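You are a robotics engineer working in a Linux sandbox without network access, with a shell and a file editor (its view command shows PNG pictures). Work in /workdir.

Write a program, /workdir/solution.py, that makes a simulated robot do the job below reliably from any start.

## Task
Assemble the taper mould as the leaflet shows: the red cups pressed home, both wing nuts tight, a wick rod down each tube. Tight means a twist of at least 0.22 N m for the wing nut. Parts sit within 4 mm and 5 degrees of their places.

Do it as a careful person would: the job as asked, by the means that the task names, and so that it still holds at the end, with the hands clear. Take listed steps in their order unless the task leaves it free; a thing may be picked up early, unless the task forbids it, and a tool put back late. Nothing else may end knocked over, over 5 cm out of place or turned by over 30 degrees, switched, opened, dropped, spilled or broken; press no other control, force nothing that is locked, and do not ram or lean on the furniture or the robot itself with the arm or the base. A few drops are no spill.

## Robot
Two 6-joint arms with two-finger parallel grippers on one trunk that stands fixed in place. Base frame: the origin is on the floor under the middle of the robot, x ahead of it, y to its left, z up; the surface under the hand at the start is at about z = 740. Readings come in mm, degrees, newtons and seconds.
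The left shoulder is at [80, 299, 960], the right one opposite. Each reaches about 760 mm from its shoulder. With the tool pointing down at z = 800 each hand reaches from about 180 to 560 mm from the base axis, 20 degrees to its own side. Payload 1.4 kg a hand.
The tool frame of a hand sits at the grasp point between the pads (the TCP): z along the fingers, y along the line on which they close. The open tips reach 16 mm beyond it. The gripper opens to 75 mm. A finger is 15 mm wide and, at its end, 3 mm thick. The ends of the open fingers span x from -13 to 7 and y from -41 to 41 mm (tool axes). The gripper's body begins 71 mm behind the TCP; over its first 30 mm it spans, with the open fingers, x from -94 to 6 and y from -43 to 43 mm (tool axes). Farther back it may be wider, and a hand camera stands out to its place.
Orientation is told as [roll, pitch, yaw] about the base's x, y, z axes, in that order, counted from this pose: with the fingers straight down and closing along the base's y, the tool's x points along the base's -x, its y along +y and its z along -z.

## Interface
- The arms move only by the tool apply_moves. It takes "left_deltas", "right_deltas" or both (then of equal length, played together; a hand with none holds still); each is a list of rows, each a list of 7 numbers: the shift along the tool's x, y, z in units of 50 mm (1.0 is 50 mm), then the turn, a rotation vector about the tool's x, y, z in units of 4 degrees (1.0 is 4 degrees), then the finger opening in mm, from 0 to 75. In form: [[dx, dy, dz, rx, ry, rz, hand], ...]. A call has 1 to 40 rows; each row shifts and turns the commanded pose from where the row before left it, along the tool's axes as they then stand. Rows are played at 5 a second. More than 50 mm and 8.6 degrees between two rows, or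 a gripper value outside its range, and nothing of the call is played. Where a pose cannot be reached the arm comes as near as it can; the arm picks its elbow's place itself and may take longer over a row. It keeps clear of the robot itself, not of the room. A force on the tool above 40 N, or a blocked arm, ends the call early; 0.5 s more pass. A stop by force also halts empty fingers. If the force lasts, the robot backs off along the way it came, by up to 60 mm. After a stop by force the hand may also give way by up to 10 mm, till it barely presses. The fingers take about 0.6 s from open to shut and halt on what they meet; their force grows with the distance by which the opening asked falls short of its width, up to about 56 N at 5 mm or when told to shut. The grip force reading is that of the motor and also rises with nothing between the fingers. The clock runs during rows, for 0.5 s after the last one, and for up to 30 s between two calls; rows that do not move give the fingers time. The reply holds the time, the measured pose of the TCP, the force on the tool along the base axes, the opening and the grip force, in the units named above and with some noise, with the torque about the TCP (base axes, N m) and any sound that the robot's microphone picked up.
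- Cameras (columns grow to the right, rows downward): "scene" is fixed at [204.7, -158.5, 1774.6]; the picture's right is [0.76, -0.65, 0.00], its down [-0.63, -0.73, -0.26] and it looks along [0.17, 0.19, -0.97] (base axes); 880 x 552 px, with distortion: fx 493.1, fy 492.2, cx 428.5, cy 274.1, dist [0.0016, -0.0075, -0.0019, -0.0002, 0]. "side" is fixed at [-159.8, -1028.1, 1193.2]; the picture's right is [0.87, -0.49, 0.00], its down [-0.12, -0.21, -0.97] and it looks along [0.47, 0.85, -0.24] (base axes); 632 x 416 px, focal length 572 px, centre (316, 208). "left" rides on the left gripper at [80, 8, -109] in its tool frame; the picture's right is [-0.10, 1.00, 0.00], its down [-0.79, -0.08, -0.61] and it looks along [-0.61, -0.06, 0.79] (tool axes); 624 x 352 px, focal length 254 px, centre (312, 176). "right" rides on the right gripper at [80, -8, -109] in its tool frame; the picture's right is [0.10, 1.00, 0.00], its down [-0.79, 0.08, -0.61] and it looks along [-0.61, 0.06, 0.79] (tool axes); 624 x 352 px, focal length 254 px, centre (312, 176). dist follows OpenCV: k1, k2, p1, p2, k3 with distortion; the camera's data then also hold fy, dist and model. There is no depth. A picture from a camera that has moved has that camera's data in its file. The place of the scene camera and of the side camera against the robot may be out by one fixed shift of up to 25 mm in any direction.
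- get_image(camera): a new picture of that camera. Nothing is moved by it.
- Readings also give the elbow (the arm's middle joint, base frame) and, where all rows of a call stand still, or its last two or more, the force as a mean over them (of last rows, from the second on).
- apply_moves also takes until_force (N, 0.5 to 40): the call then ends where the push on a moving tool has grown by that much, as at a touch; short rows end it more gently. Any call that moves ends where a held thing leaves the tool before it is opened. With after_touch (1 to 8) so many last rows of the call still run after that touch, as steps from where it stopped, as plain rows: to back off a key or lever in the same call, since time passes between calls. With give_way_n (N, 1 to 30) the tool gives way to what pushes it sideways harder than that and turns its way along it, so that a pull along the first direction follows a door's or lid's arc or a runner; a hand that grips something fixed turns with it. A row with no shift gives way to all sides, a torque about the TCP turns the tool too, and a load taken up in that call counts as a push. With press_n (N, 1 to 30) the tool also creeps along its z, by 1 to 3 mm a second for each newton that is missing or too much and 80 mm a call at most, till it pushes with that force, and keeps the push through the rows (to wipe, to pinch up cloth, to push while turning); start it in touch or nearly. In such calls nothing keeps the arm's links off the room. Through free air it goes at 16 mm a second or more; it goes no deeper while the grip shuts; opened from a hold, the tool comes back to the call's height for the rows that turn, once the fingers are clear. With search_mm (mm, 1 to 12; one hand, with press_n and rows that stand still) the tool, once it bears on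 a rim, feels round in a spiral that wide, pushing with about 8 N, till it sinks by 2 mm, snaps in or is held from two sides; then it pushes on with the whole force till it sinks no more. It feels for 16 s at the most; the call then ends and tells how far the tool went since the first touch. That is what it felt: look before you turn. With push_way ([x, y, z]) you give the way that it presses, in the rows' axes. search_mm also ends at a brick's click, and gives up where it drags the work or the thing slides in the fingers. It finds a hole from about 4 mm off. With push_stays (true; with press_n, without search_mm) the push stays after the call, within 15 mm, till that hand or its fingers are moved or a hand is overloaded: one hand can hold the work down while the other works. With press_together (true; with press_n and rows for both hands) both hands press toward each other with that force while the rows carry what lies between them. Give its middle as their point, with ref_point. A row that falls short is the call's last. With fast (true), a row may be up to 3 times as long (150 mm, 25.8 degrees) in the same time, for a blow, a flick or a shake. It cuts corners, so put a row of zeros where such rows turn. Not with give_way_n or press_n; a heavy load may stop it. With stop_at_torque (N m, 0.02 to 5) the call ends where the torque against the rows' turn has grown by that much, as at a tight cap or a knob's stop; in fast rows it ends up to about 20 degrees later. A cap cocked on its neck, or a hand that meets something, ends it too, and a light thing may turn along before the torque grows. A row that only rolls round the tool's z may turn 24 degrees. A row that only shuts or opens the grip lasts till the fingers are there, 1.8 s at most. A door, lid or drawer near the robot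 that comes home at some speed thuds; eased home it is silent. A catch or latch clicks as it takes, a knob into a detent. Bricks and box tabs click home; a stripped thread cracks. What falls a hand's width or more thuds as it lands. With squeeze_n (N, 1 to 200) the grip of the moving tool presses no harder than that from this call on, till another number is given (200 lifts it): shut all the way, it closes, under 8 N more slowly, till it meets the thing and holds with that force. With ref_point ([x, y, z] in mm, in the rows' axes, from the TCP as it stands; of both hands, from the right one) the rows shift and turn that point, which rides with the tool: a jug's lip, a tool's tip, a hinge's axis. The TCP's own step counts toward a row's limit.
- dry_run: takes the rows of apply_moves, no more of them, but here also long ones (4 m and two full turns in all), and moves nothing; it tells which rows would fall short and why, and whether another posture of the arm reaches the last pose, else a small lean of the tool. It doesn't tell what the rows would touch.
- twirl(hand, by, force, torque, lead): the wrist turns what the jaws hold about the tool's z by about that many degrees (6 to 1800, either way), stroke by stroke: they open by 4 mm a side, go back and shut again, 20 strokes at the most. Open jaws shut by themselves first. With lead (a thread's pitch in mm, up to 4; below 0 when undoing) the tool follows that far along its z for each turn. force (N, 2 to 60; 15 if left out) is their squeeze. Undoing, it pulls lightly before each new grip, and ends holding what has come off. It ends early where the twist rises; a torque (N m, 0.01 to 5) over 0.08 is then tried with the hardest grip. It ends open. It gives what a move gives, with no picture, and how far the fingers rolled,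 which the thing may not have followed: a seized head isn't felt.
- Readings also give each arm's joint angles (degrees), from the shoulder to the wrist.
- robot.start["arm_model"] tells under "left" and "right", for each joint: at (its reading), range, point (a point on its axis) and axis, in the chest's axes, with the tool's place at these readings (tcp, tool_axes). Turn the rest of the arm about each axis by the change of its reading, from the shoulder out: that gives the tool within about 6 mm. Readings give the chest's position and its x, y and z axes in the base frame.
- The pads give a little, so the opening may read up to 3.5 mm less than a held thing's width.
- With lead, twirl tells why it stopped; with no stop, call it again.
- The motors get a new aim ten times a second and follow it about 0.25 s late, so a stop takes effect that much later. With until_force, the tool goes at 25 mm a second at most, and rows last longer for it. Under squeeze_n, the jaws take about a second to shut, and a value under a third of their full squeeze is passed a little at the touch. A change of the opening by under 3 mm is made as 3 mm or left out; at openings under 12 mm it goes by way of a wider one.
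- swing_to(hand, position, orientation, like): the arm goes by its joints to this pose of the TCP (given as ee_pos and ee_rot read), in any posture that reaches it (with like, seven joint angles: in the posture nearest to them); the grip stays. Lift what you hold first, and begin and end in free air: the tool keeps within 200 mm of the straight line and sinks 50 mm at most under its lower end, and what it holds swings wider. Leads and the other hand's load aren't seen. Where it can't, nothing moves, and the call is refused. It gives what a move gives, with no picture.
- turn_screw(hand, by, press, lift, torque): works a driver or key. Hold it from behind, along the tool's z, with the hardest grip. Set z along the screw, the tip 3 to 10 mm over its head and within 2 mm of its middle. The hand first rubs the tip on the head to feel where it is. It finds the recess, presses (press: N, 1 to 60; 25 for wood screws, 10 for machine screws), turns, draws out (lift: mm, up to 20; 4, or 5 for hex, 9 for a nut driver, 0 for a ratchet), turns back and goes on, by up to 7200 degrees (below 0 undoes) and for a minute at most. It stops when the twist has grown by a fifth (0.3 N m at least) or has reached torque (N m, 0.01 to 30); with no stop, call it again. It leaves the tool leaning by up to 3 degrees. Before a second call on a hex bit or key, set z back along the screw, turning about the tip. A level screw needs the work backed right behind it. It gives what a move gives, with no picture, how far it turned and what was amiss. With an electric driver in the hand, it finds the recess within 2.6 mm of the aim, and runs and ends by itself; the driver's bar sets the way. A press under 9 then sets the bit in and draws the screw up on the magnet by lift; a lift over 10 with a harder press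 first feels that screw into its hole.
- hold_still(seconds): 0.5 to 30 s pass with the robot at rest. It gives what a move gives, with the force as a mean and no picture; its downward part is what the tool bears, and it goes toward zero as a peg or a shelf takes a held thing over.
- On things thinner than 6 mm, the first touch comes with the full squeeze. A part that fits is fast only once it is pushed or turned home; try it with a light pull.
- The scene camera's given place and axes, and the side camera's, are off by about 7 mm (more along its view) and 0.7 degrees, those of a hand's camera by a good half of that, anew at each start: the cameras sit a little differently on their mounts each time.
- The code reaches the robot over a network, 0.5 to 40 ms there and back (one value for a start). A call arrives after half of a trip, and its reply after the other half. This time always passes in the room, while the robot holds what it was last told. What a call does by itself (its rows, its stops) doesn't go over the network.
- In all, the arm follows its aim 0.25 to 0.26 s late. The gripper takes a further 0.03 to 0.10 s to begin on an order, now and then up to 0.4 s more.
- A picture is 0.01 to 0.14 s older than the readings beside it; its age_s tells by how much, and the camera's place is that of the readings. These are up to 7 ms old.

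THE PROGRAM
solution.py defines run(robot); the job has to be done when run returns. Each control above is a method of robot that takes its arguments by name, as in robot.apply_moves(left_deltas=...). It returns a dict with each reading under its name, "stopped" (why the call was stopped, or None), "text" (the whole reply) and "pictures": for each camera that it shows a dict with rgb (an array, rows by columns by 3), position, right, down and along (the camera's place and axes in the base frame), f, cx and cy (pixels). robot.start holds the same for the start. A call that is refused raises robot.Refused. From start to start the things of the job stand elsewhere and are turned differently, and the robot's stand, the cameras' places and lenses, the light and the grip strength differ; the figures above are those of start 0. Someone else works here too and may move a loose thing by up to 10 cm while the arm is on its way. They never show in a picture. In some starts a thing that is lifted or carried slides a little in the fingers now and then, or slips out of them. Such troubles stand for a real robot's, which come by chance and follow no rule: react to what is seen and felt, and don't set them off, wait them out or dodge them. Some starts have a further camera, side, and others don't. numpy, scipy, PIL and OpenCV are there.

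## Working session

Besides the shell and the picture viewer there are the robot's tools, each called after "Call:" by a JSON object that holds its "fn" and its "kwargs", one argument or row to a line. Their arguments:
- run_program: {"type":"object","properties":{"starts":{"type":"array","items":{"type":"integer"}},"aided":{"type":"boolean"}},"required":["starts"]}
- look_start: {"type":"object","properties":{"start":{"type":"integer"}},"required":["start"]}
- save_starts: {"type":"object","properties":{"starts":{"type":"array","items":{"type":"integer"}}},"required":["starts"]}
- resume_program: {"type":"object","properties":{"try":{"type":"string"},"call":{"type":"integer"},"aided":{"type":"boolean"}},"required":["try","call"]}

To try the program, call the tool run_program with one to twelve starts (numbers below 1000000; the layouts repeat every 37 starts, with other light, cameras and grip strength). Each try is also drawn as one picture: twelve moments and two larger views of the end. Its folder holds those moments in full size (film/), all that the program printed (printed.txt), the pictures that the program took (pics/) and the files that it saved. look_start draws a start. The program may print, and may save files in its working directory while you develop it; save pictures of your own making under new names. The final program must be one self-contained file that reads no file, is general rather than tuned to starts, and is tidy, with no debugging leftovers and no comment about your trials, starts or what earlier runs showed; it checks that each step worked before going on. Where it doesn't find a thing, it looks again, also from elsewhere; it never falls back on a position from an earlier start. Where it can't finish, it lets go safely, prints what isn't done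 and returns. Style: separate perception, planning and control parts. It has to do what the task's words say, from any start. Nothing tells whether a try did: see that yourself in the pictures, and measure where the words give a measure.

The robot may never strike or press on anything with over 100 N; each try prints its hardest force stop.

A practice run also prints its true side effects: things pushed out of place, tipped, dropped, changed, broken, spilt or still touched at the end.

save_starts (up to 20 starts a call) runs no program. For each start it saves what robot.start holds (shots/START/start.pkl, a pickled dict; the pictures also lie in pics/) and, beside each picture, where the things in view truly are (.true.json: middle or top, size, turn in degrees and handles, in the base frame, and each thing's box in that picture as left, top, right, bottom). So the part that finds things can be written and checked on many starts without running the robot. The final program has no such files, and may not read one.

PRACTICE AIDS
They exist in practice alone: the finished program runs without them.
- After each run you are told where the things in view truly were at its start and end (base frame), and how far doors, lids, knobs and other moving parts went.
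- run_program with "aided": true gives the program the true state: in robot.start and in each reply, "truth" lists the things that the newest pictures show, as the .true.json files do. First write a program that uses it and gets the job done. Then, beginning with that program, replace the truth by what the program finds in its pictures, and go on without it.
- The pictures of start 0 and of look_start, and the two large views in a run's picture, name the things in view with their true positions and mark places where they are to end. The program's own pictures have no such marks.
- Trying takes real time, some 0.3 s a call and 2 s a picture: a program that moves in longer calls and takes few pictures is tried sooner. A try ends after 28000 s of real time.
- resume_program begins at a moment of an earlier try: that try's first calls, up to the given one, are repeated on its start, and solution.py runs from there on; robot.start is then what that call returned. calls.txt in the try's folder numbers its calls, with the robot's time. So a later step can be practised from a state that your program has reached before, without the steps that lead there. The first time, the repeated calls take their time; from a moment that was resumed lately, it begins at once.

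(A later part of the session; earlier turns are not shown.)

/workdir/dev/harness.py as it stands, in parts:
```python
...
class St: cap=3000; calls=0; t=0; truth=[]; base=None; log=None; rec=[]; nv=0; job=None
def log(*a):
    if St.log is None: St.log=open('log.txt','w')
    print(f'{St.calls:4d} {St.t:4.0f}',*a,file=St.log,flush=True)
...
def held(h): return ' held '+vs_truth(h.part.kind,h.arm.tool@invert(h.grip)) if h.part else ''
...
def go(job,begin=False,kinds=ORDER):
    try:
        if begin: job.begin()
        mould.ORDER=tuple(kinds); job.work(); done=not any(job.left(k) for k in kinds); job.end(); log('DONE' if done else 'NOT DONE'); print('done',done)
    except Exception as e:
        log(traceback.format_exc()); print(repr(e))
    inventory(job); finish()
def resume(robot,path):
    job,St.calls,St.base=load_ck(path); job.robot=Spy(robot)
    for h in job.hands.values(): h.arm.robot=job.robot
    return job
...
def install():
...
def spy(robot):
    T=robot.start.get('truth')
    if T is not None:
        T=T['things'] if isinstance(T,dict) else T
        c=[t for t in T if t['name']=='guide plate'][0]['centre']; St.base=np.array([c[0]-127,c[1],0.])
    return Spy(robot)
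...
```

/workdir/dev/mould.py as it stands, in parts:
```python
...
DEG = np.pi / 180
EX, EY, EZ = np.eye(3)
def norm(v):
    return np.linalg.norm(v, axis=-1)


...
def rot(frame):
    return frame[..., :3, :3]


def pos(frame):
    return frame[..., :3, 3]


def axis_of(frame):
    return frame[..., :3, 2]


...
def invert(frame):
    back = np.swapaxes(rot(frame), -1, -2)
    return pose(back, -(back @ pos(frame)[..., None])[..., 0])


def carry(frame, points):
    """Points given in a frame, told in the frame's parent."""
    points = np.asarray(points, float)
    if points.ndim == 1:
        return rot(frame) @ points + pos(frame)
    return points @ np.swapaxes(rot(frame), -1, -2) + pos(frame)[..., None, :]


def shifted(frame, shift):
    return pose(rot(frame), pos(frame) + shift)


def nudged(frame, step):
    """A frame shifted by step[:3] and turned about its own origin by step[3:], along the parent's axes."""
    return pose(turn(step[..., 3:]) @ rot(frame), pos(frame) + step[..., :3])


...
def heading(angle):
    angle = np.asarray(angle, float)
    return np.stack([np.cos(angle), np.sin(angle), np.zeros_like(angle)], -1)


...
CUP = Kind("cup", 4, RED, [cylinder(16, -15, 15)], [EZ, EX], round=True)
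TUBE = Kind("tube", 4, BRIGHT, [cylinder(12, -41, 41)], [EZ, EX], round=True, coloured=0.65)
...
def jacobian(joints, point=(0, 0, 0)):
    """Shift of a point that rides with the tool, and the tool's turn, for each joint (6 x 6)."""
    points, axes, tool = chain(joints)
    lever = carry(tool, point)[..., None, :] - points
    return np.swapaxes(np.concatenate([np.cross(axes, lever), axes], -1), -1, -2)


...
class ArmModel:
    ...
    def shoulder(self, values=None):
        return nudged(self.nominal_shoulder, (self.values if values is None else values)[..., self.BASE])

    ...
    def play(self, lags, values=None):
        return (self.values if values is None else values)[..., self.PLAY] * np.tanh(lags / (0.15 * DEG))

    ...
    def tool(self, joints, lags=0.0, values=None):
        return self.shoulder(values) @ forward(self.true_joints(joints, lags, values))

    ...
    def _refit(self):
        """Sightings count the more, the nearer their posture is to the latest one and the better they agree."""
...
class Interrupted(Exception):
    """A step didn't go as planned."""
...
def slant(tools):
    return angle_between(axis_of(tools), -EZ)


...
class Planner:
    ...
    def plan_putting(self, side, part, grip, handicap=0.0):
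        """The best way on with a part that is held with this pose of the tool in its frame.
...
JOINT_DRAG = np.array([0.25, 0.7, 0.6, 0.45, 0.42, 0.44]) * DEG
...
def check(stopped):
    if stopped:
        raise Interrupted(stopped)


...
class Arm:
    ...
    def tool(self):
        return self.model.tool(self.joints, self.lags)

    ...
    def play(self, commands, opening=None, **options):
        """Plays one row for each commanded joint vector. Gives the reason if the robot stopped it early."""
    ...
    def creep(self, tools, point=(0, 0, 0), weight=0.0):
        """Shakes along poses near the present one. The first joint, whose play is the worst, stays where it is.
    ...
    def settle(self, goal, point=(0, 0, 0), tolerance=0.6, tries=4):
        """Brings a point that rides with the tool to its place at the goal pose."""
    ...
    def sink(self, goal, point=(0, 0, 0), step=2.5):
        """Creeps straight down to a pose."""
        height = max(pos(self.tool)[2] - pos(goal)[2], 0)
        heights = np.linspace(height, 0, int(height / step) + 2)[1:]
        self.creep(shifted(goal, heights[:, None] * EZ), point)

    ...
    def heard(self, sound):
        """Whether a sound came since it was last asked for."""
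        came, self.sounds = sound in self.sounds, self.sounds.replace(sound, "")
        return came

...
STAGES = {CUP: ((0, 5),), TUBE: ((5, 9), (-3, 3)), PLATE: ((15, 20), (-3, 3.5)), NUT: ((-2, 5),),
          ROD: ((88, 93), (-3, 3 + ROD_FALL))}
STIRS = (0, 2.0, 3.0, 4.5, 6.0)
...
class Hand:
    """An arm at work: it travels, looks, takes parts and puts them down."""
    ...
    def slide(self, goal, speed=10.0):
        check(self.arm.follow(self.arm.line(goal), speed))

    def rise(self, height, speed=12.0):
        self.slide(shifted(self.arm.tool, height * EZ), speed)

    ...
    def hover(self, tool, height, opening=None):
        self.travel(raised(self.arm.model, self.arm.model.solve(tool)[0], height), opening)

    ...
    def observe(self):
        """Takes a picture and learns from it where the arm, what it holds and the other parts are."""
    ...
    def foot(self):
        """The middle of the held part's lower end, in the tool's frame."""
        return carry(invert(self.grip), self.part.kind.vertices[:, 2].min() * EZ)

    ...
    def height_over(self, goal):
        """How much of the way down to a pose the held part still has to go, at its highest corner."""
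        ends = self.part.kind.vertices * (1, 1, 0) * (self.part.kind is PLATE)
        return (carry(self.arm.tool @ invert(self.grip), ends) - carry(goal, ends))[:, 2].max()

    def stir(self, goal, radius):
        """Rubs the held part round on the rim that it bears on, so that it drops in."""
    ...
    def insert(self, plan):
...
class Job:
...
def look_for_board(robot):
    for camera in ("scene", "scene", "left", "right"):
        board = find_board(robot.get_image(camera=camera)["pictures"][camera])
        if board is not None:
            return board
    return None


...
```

Call:
{"fn": "resume_program", "kwargs": {
  "try": "030_start142",
  "call": 181,
  "aided": true
}}

```text
start 142: the program ran to its end; ended at 376 s after 3 calls; force stops 0; side effects: mould tube0 is still touched; picture: runs/031_start142/film.png
truly, at the start (base frame, mm): mould tube middle [291.0, 41.0, 794.0], turned -28.0 degrees; wick rod middle [314.0, -390.0, 810.0], turned -90.0 degrees; mould tube middle [271.0, 193.0, 794.0], turned -50.0 degrees; wick rod middle [384.0, -391.0, 810.0], turned -90.0 degrees; mould tube middle [340.0, 151.0, 794.0], turned -72.0 degrees; wick rod middle [454.0, -390.0, 810.0], turned -90.0 degrees; mould tube middle [566.0, 228.0, 794.0], turned -59.0 degrees; wick rod middle [526.0, -390.0, 810.0], turned -90.0 degrees; guide plate middle [537.0, -70.0, 771.0], turned -90.0 degrees; tip cup middle [267.0, -84.0, 768.0], turned 80.0 degrees; tip cup middle [416.0, 267.0, 768.0], turned -155.0 degrees; tip cup middle [312.0, -20.0, 768.0], turned 84.0 degrees; tip cup middle [244.0, 118.0, 760.0], turned -34.0 degrees; wing nut middle [416.0, -265.0, 760.0], turned -88.0 degrees; wing nut middle [520.0, -297.0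, 760.0], turned 89.0 degrees; mould base middle [410.0, -70.0, 812.0], turned -90.0 degrees
truly, at the end (base frame, mm): mould tube middle [409.0, -96.0, 829.0], turned -43.0 degrees; wick rod middle [314.0, -389.0, 810.0], turned -90.0 degrees; mould tube middle [271.0, 193.0, 794.0], turned -50.0 degrees; wick rod middle [384.0, -391.0, 810.0], turned -90.0 degrees; mould tube middle [340.0, 151.0, 794.0], turned -72.0 degrees; wick rod middle [454.0, -390.0, 810.0], turned -90.0 degrees; mould tube middle [566.0, 228.0, 794.0], turned -59.0 degrees; wick rod middle [526.0, -390.0, 810.0], turned -90.0 degrees; guide plate middle [537.0, -70.0, 771.0], turned -90.0 degrees; tip cup middle [410.0, -96.0, 782.0], turned 44.0 degrees; tip cup middle [410.0, -44.0, 782.0], turned 137.0 degrees; tip cup middle [410.0, 8.0, 782.0], turned 82.0 degrees; tip cup middle [410.0, -148.0, 782.0], turned -46.0 degrees; wing nut middle [416.0, -265.0, 760.0], turned -88.0 degrees; wing nut middle [520.0, -297.0, 760.0], turned 89.0 degrees; mould base middle [410.0, -70.0, 812.0], turned -90.0 degrees
start h 10.7 foot [2.5 0.4] lean [-0.8  0.1] F [ 1.  -0.1  3.3] w 22.8
w,0,10,2.5 h 1.8 foot [-1.4  0.4] lean [0.4 0.4] F [-0.4  0.1  0.7] w 22.8
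end h 1.8 foot [-1.4  0.3] lean [0.4 0.4] F [-0.4  0.1  0.7] w 22.8
 held tube [ -1.1 -25.4 827.8] tilt 1 err [-0.1  0.6 -1.2] ttilt 1 tyaw -43
```

Call:
{"fn": "resume_program", "kwargs": {
  "try": "030_start128",
  "call": 267,
  "aided": true
}}

```text
start 128: the program ran to its end; ended at 603 s after 7 calls; force stops 0; side effects: mould tube2 is still touched; picture: runs/032_start128/film.png
truly, at the start (base frame, mm): mould tube middle [436.0, -62.0, 794.0], turned 45.0 degrees; wick rod middle [414.0, -390.0, 810.0], turned -90.0 degrees; mould tube middle [495.0, 290.0, 794.0], turned 19.0 degrees; wick rod middle [484.0, -391.0, 810.0], turned -90.0 degrees; mould tube middle [492.0, 219.0, 794.0], turned -173.0 degrees; wick rod middle [554.0, -390.0, 810.0], turned -90.0 degrees; mould tube middle [675.0, 252.0, 794.0], turned -132.0 degrees; wick rod middle [626.0, -391.0, 810.0], turned -90.0 degrees; guide plate middle [637.0, -70.0, 771.0], turned -90.0 degrees; tip cup middle [447.0, 116.0, 768.0], turned -18.0 degrees; tip cup middle [395.0, 25.0, 768.0], turned 87.0 degrees; tip cup middle [363.0, 272.0, 768.0], turned -104.0 degrees; tip cup middle [425.0, 287.0, 768.0], turned 172.0 degrees; wing nut middle [613.0, -258.0, 760.0], turned 179.0 degrees; wing nut middle [412.0, -256.0, 760.0], turned -104.0 degrees
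truly, at the end (base frame, mm): mould tube middle [510.0, -149.0, 826.0], turned 45.0 degrees; wick rod middle [414.0, -389.0, 810.0], turned -90.0 degrees; mould tube middle [510.0, 8.0, 826.0], turned -13.0 degrees; wick rod middle [484.0, -391.0, 810.0], turned -90.0 degrees; mould tube middle [507.0, -41.0, 838.0], turned 120.0 degrees; wick rod middle [554.0, -390.0, 810.0], turned -90.0 degrees; mould tube middle [675.0, 252.0, 794.0], turned -132.0 degrees; wick rod middle [626.0, -390.0, 810.0], turned -90.0 degrees; guide plate middle [637.0, -70.0, 771.0], turned -90.0 degrees; tip cup middle [510.0, -44.0, 782.0], turned -24.0 degrees; tip cup middle [510.0, -148.0, 782.0], turned 86.0 degrees; tip cup middle [510.0, 8.0, 782.0], turned -176.0 degrees; tip cup middle [510.0, -96.0, 782.0], turned 78.0 degrees; wing nut middle [613.0, -258.0, 760.0], turned 179.0 degrees; wing nut middle [412.0, -256.0, 760.0], turned -104.0 degrees; mould base middle [510.0, -70.0, 812.0], turned -90.0 degrees
start h 11.1 foot [-1.6  2.9] lean [0.5 0. ] F [-1.4  0.9 -0.1] w 22.9
w,0,10,2.5 h 10.9 foot [-4.4  4.5] lean [ 1.2 -0.2] F [-0.8  1.   0.4] w 22.9
w,0,10,2.5 h 10.8 foot [-3.8  3.9] lean [ 1.4 -0.1] F [ 0.5 -0.3  2. ] w 22.6
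w,3,0,2.5 h 10.4 foot [-3.3  2.2] lean [1.4 0.2] F [ 1.  -1.6  2.1] w 22.6
w,3,0,2.5 h 9.7 foot [-4.2  1.4] lean [1.4 0.2] F [-2.2  1.5 -0.4] w 22.6
None  ['the left tool went since the first touch: [-0.7, -0.3, -0.7]']
s,10,4 h 6.7 foot [ 1.1 -2.5] lean [-2.2  6.2] F [-3.  -0.1  7.8] w 22.6
end h 6.9 foot [ 1.1 -2.7] lean [-2.2  6.3] F [-3.  -0.1  7.8] w 22.6
 held tube [ -0.5  27.8 832.9] tilt 7 err [ 2.5 -1.2 -5.1] ttilt 4 tyaw 120
```

```bash
cd /workdir/dev; cat > strat.py <<'EOF'
from harness import *
RIM=12.0
def foot_err(h,goal): return (carry(h.arm.tool,h.foot())-pos(goal))[:2]
def note(h,goal,what):
    f=h.arm.tool@invert(h.grip); log(f'    {what} h {h.height_over(goal):.1f} foot',foot_err(h,goal),'lean',axis_of(f)[:2]/DEG,'w',h.arm.width)
def rub(h,goal,radius,twist=8,press=1.5,weight=0.5,n=25,turns=1.5):
    t=np.linspace(0,1,n); env=np.interp(t,[0,.15,.85,1],[0,1,1,0])
    steps=np.zeros((n,6)); steps[:,:3]=(radius*env)[:,None]*heading(2*np.pi*turns*t)+(h.height_over(goal)-press)*EZ
    steps[:,5]=twist*DEG*np.sin(np.arange(n)*np.pi/3)
    h.arm.creep(nudged(goal,steps)@h.grip,h.foot(),weight=weight); note(h,goal,f'rub {radius}')
def arc(h):
    fall=rot(h.arm.model.shoulder())@jacobian(h.arm.joints,h.foot())[:3,1]; return fall
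def dip(h,goal,above=6.,below=6.):
    a=h.arm; fall=arc(h)
    a.settle(shifted(goal,RIM*EZ+above*fall/fall[2])@h.grip,h.foot(),tolerance=0.6,tries=3)
    hh=h.height_over(goal)-RIM; log('    arc miss',foot_err(h,goal)-hh*fall[:2]/fall[2],f'above {hh:.1f}')
    start=a.command; turn_=(hh+below)/-fall[2]+JOINT_DRAG[1]
    check(a.play(start+np.r_[np.linspace(0,1,7)[1:],1][:,None]*turn_*np.eye(6)[1])); note(h,goal,'dip'); return start,turn_
def finish(h,goal):
    h.arm.sink(shifted(goal,-3*EZ)@h.grip,h.foot(),2.0); note(h,goal,'sink')
    if h.height_over(goal)>3: rub(h,goal,0,weight=2.0,n=13)
    return h.height_over(goal)<3
PATTERN=np.r_[[(0,0,0)],1.5*heading(np.array([0,2,4,1,3,5])*np.pi/3)]
def s_hop(h,goal):
    for k,o in enumerate(PATTERN):
        g=shifted(goal,o); start,t=dip(h,g)
        if h.height_over(goal)>9: rub(h,g,0,n=13)
        if h.height_over(goal)<9.5 and finish(h,g): return k
        h.slide(shifted(g,(RIM+6)*EZ)@h.grip)
    return None
def s_rub(h,goal):
    h.arm.settle(shifted(goal,18*EZ)@h.grip,h.foot())
    h.arm.sink(shifted(goal,8*EZ)@h.grip,h.foot(),2.0); note(h,goal,'sink')
    for k,r in enumerate((None,1.5,2.5,3.5,2.5)):
        if r: rub(h,goal,r,n=31)
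        if h.height_over(goal)<9.7 and finish(h,goal): return k
    return None
def s_old(h,goal):
    h.arm.settle(shifted(goal,18*EZ)@h.grip,h.foot()); k=0
    for depth,limit in STAGES[TUBE]:
        for radius in STIRS[:3]:
            if radius: h.stir(goal,radius); k+=1
            h.arm.sink(shifted(goal,depth*EZ)@h.grip,h.foot(),2.0)
            if h.height_over(goal)<limit: break
        else: return None
    return k
S={'hop':s_hop,'rub':s_rub,'old':s_old}
def trial(h,goal,name,off):
    h.hover(goal@h.grip,24.); h.observe(); t0=St.t
    log('TRIAL',name,'off',off[:2],f'slant {slant(goal@h.grip)/DEG:.0f}')
    k=S[name](h,shifted(goal,off)); t=St.t-t0; h.observe()
    log('RESULT',name,k,f'{t:.0f}s slant {slant(goal@h.grip)/DEG:.0f} off {norm(off):.1f}',held(h))
    h.rise(25,6.); return h.arm.heard('pop')
EOF
cat > r3.py <<'EOF'
import sys
sys.path.insert(0,'/workdir/dev')
from harness import *
import strat
install(); St.ck=False
def run(robot):
    job=resume(robot,'/workdir/runs/%s.pkl'%open('/workdir/dev/ck.txt').read().strip())
    for h in job.hands.values(): h.arm.model._refit(); h.arm.model._refit()
    h=[h for h in job.hands.values() if h.part][0]; h.observe()
    goal=job.planner.plan_putting(h.arm.side,h.part,h.grip).goal; rng=np.random.default_rng(1)
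    for i in range(4):
        off=np.r_[rng.normal(size=2)*0.8,0]*(i>0)
        for name in ('hop','rub'):
            if strat.trial(h,goal,name,off): log('POP'); return
EOF
echo 030_start128/ck/251 > ck.txt; cp r3.py ../solution.py
```

```text
(no output)
```

Call:
{"fn": "resume_program", "kwargs": {
  "try": "030_start128",
  "call": 251,
  "aided": true
}}

```text
start 128: the program ran to its end; ended at 696 s after 84 calls; force stops 0; side effects: mould tube2 is still touched; picture: runs/033_start128/film.png
truly, at the start (base frame, mm): mould tube middle [436.0, -62.0, 794.0], turned 45.0 degrees; wick rod middle [414.0, -390.0, 810.0], turned -90.0 degrees; mould tube middle [495.0, 290.0, 794.0], turned 19.0 degrees; wick rod middle [484.0, -391.0, 810.0], turned -90.0 degrees; mould tube middle [492.0, 219.0, 794.0], turned -173.0 degrees; wick rod middle [554.0, -390.0, 810.0], turned -90.0 degrees; mould tube middle [675.0, 252.0, 794.0], turned -132.0 degrees; wick rod middle [626.0, -391.0, 810.0], turned -90.0 degrees; guide plate middle [637.0, -70.0, 771.0], turned -90.0 degrees; tip cup middle [447.0, 116.0, 768.0], turned -18.0 degrees; tip cup middle [395.0, 25.0, 768.0], turned 87.0 degrees; tip cup middle [363.0, 272.0, 768.0], turned -104.0 degrees; tip cup middle [425.0, 287.0, 768.0], turned 172.0 degrees; wing nut middle [613.0, -258.0, 760.0], turned 179.0 degrees; wing nut middle [412.0, -256.0, 760.0], turned -104.0 degrees
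truly, at the end (base frame, mm): mould tube middle [510.0, -149.0, 826.0], turned 45.0 degrees; wick rod middle [414.0, -389.0, 810.0], turned -90.0 degrees; mould tube middle [510.0, 8.0, 826.0], turned -13.0 degrees; wick rod middle [484.0, -391.0, 810.0], turned -90.0 degrees; mould tube middle [509.0, -44.0, 851.0], turned 122.0 degrees; wick rod middle [554.0, -390.0, 810.0], turned -90.0 degrees; mould tube middle [675.0, 252.0, 794.0], turned -132.0 degrees; wick rod middle [626.0, -390.0, 810.0], turned -90.0 degrees; guide plate middle [637.0, -70.0, 771.0], turned -90.0 degrees; tip cup middle [510.0, -44.0, 782.0], turned -28.0 degrees; tip cup middle [510.0, -148.0, 782.0], turned 86.0 degrees; tip cup middle [510.0, 8.0, 782.0], turned -176.0 degrees; tip cup middle [510.0, -96.0, 782.0], turned 78.0 degrees; wing nut middle [613.0, -258.0, 760.0], turned 179.0 degrees; wing nut middle [412.0, -256.0, 760.0], turned -104.0 degrees; mould base middle [510.0, -70.0, 812.0], turned -90.0 degrees
```

```bash
cd /workdir/runs; grep -v "look\|settled\|sunk" $(ls -d * | tail -1)/log.txt | cut -c1-150
```

```text
 252  512  PUT 2 cost 1.0 cpu0.0 [  0.  26. 826.] slant 30
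 254  518 TRIAL hop off [0. 0.] slant 30
 257  525     arc miss [-1.1 -1.9] above 3.8
 258  527     dip h 7.6 foot [-0.6  0.5] lean [ 0.7 -0.5] w 22.9
 259  530     sink h -0.2 foot [-0.1 -0.9] lean [-0.2  0.1] w 22.9
 260  530 RESULT hop 0 12s slant 30 off 0.0  held tube [ -0.3  25.2 825.7] tilt 0 err [-0.3 -0.8 -0.3] ttilt 1 tyaw 126
 263  535 TRIAL rub off [0. 0.] slant 30
 268  547     sink h 8.4 foot [-0.9 -0.3] lean [ 0.1 -0.1] w 22.9
 269  550     sink h -0.5 foot [-0.1 -1. ] lean [-0.1 -0.2] w 22.9
 270  550 RESULT rub 0 15s slant 30 off 0.0  held tube [ -0.1  24.9 825.4] tilt 0 err [-0.1 -1.1 -0.6] ttilt 0 tyaw 126
 273  554 TRIAL hop off [ 0.3 -1. ] slant 30
 276  561     arc miss [ 0.4 -0.6] above 10.2
 277  563     dip h 5.6 foot [-0.1  1. ] lean [ 1.  -0.5] w 22.9
 278  566     sink h -0.7 foot [0.  0.6] lean [0.  0.2] w 22.9
 279  566 RESULT hop 0 12s slant 30 off 1.1  held tube [  0.2  25.8 825.2] tilt 0 err [ 0.2  0.8 -0.8] ttilt 0 tyaw 126
 282  571 TRIAL rub off [ 0.3 -1. ] slant 30
 287  583     sink h 10.9 foot [ 1.7 -0.5] lean [-0.2  0.3] w 22.9
 289  593     rub 1.5 h 2.1 foot [-0.   1.7] lean [ 0.3 -0.3] w 22.9
 290  596     sink h 1.0 foot [-1.1 -1.1] lean [-0.1  0.1] w 22.9
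 291  596 RESULT rub 1 25s slant 30 off 1.1  held tube [ -0.9  24.  826.9] tilt 0 err [-0.9 -1.  -1.1] ttilt 0 tyaw 125
 294  600 TRIAL hop off [0.7 0.4] slant 30
 297  607     arc miss [-0.5  0.1] above 3.5
 298  609     dip h 8.5 foot [-0.8 -1.8] lean [ 0.5 -0.5] w 22.9
 299  612     sink h 0.2 foot [ 0.3 -1. ] lean [-0.3  0.1] w 22.9
 300  612 RESULT hop 0 12s slant 30 off 0.8  held tube [  0.8  25.5 826.1] tilt 0 err [ 0.8 -0.5  0.1] ttilt 1 tyaw 122
 303  617 TRIAL rub off [0.7 0.4] slant 30
 308  628     sink h 10.6 foot [ 1.1 -0.4] lean [-0.4 -0.1] w 22.9
 310  639     rub 1.5 h 3.5 foot [-1.  -1.1] lean [ 0.  -0.4] w 22.9
 311  642     sink h 0.9 foot [-0.1 -0.8] lean [-0.3 -0.3] w 22.9
 312  642 RESULT rub 1 25s slant 30 off 0.8  held tube [  0.4  25.4 826.8] tilt 0 err [ 0.4 -0.6 -0.2] ttilt 1 tyaw 121
 315  646 TRIAL hop off [-0.4  0.5] slant 30
 318  653     arc miss [-1.1  1.1] above 4.8
 319  655     dip h 10.4 foot [0.1 0.5] lean [ 0.3 -0.5] w 22.9
 320  660     rub 0 h 4.9 foot [ 0.6 -0.1] lean [ 0.2 -0.2] w 22.9
 321  663     sink h -0.1 foot [ 1.3 -0.9] lean [-0.4  0.1] w 22.9
 322  663 RESULT hop 0 17s slant 30 off 0.6  held tube [  0.6  25.6 825.9] tilt 0 err [ 0.6 -0.4 -0.1] ttilt 1 tyaw 121
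 325  667 TRIAL rub off [-0.4  0.5] slant 30
 330  680     sink h 12.9 foot [ 0.8 -1.9] lean [-0.4  0.4] w 22.9
 332  690     rub 1.5 h 7.1 foot [-0.1 -0.1] lean [ 0.  -0.4] w 22.9
 333  693     sink h 1.2 foot [ 0.8 -1.2] lean [-0.5 -0. ] w 22.9
 334  693 RESULT rub 1 26s slant 30 off 0.6  held tube [  0.   25.2 827.2] tilt 0 err [ 0.  -0.8 -0.8] ttilt 1 tyaw 122
```

```bash
cd /workdir/dev; cat full.py; cat > r4.py <<'EOF'
import sys
sys.path.insert(0,'/workdir/dev')
from harness import *
import strat
install(); St.ck=False; St.cap=1500
def run(robot):
    robot=spy(robot); job=Job(robot,look_for_board(robot)); rng=np.random.default_rng(int(abs(robot.start['left_ee_pos'][0])*10))
    old=Hand.lower_in
    def lower_in(h,goal):
        if h.part.kind is not TUBE: return old(h,goal)
        if not getattr(h.part,'tried',False):
            h.part.tried=True
            for size in (0,1.5,2.5):
                off=size*heading(rng.uniform(0,6.28))
                for name in rng.permutation(['hop','rub']+['old']*(size==1.5)):
                    if strat.trial(h,goal,name,off): log('POP'); raise RuntimeError('pop')
        if strat.s_hop(h,goal) is None: raise Interrupted("the tube doesn't go in")
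    Hand.lower_in=lower_in
    go(job,True,kinds=(CUP,TUBE))
EOF
cp r4.py ../solution.py
```

```text
import sys
sys.path.insert(0,'/workdir/dev')
from harness import *
install()
def run(robot):
    robot=spy(robot)
    go(Job(robot,look_for_board(robot)),True)
```

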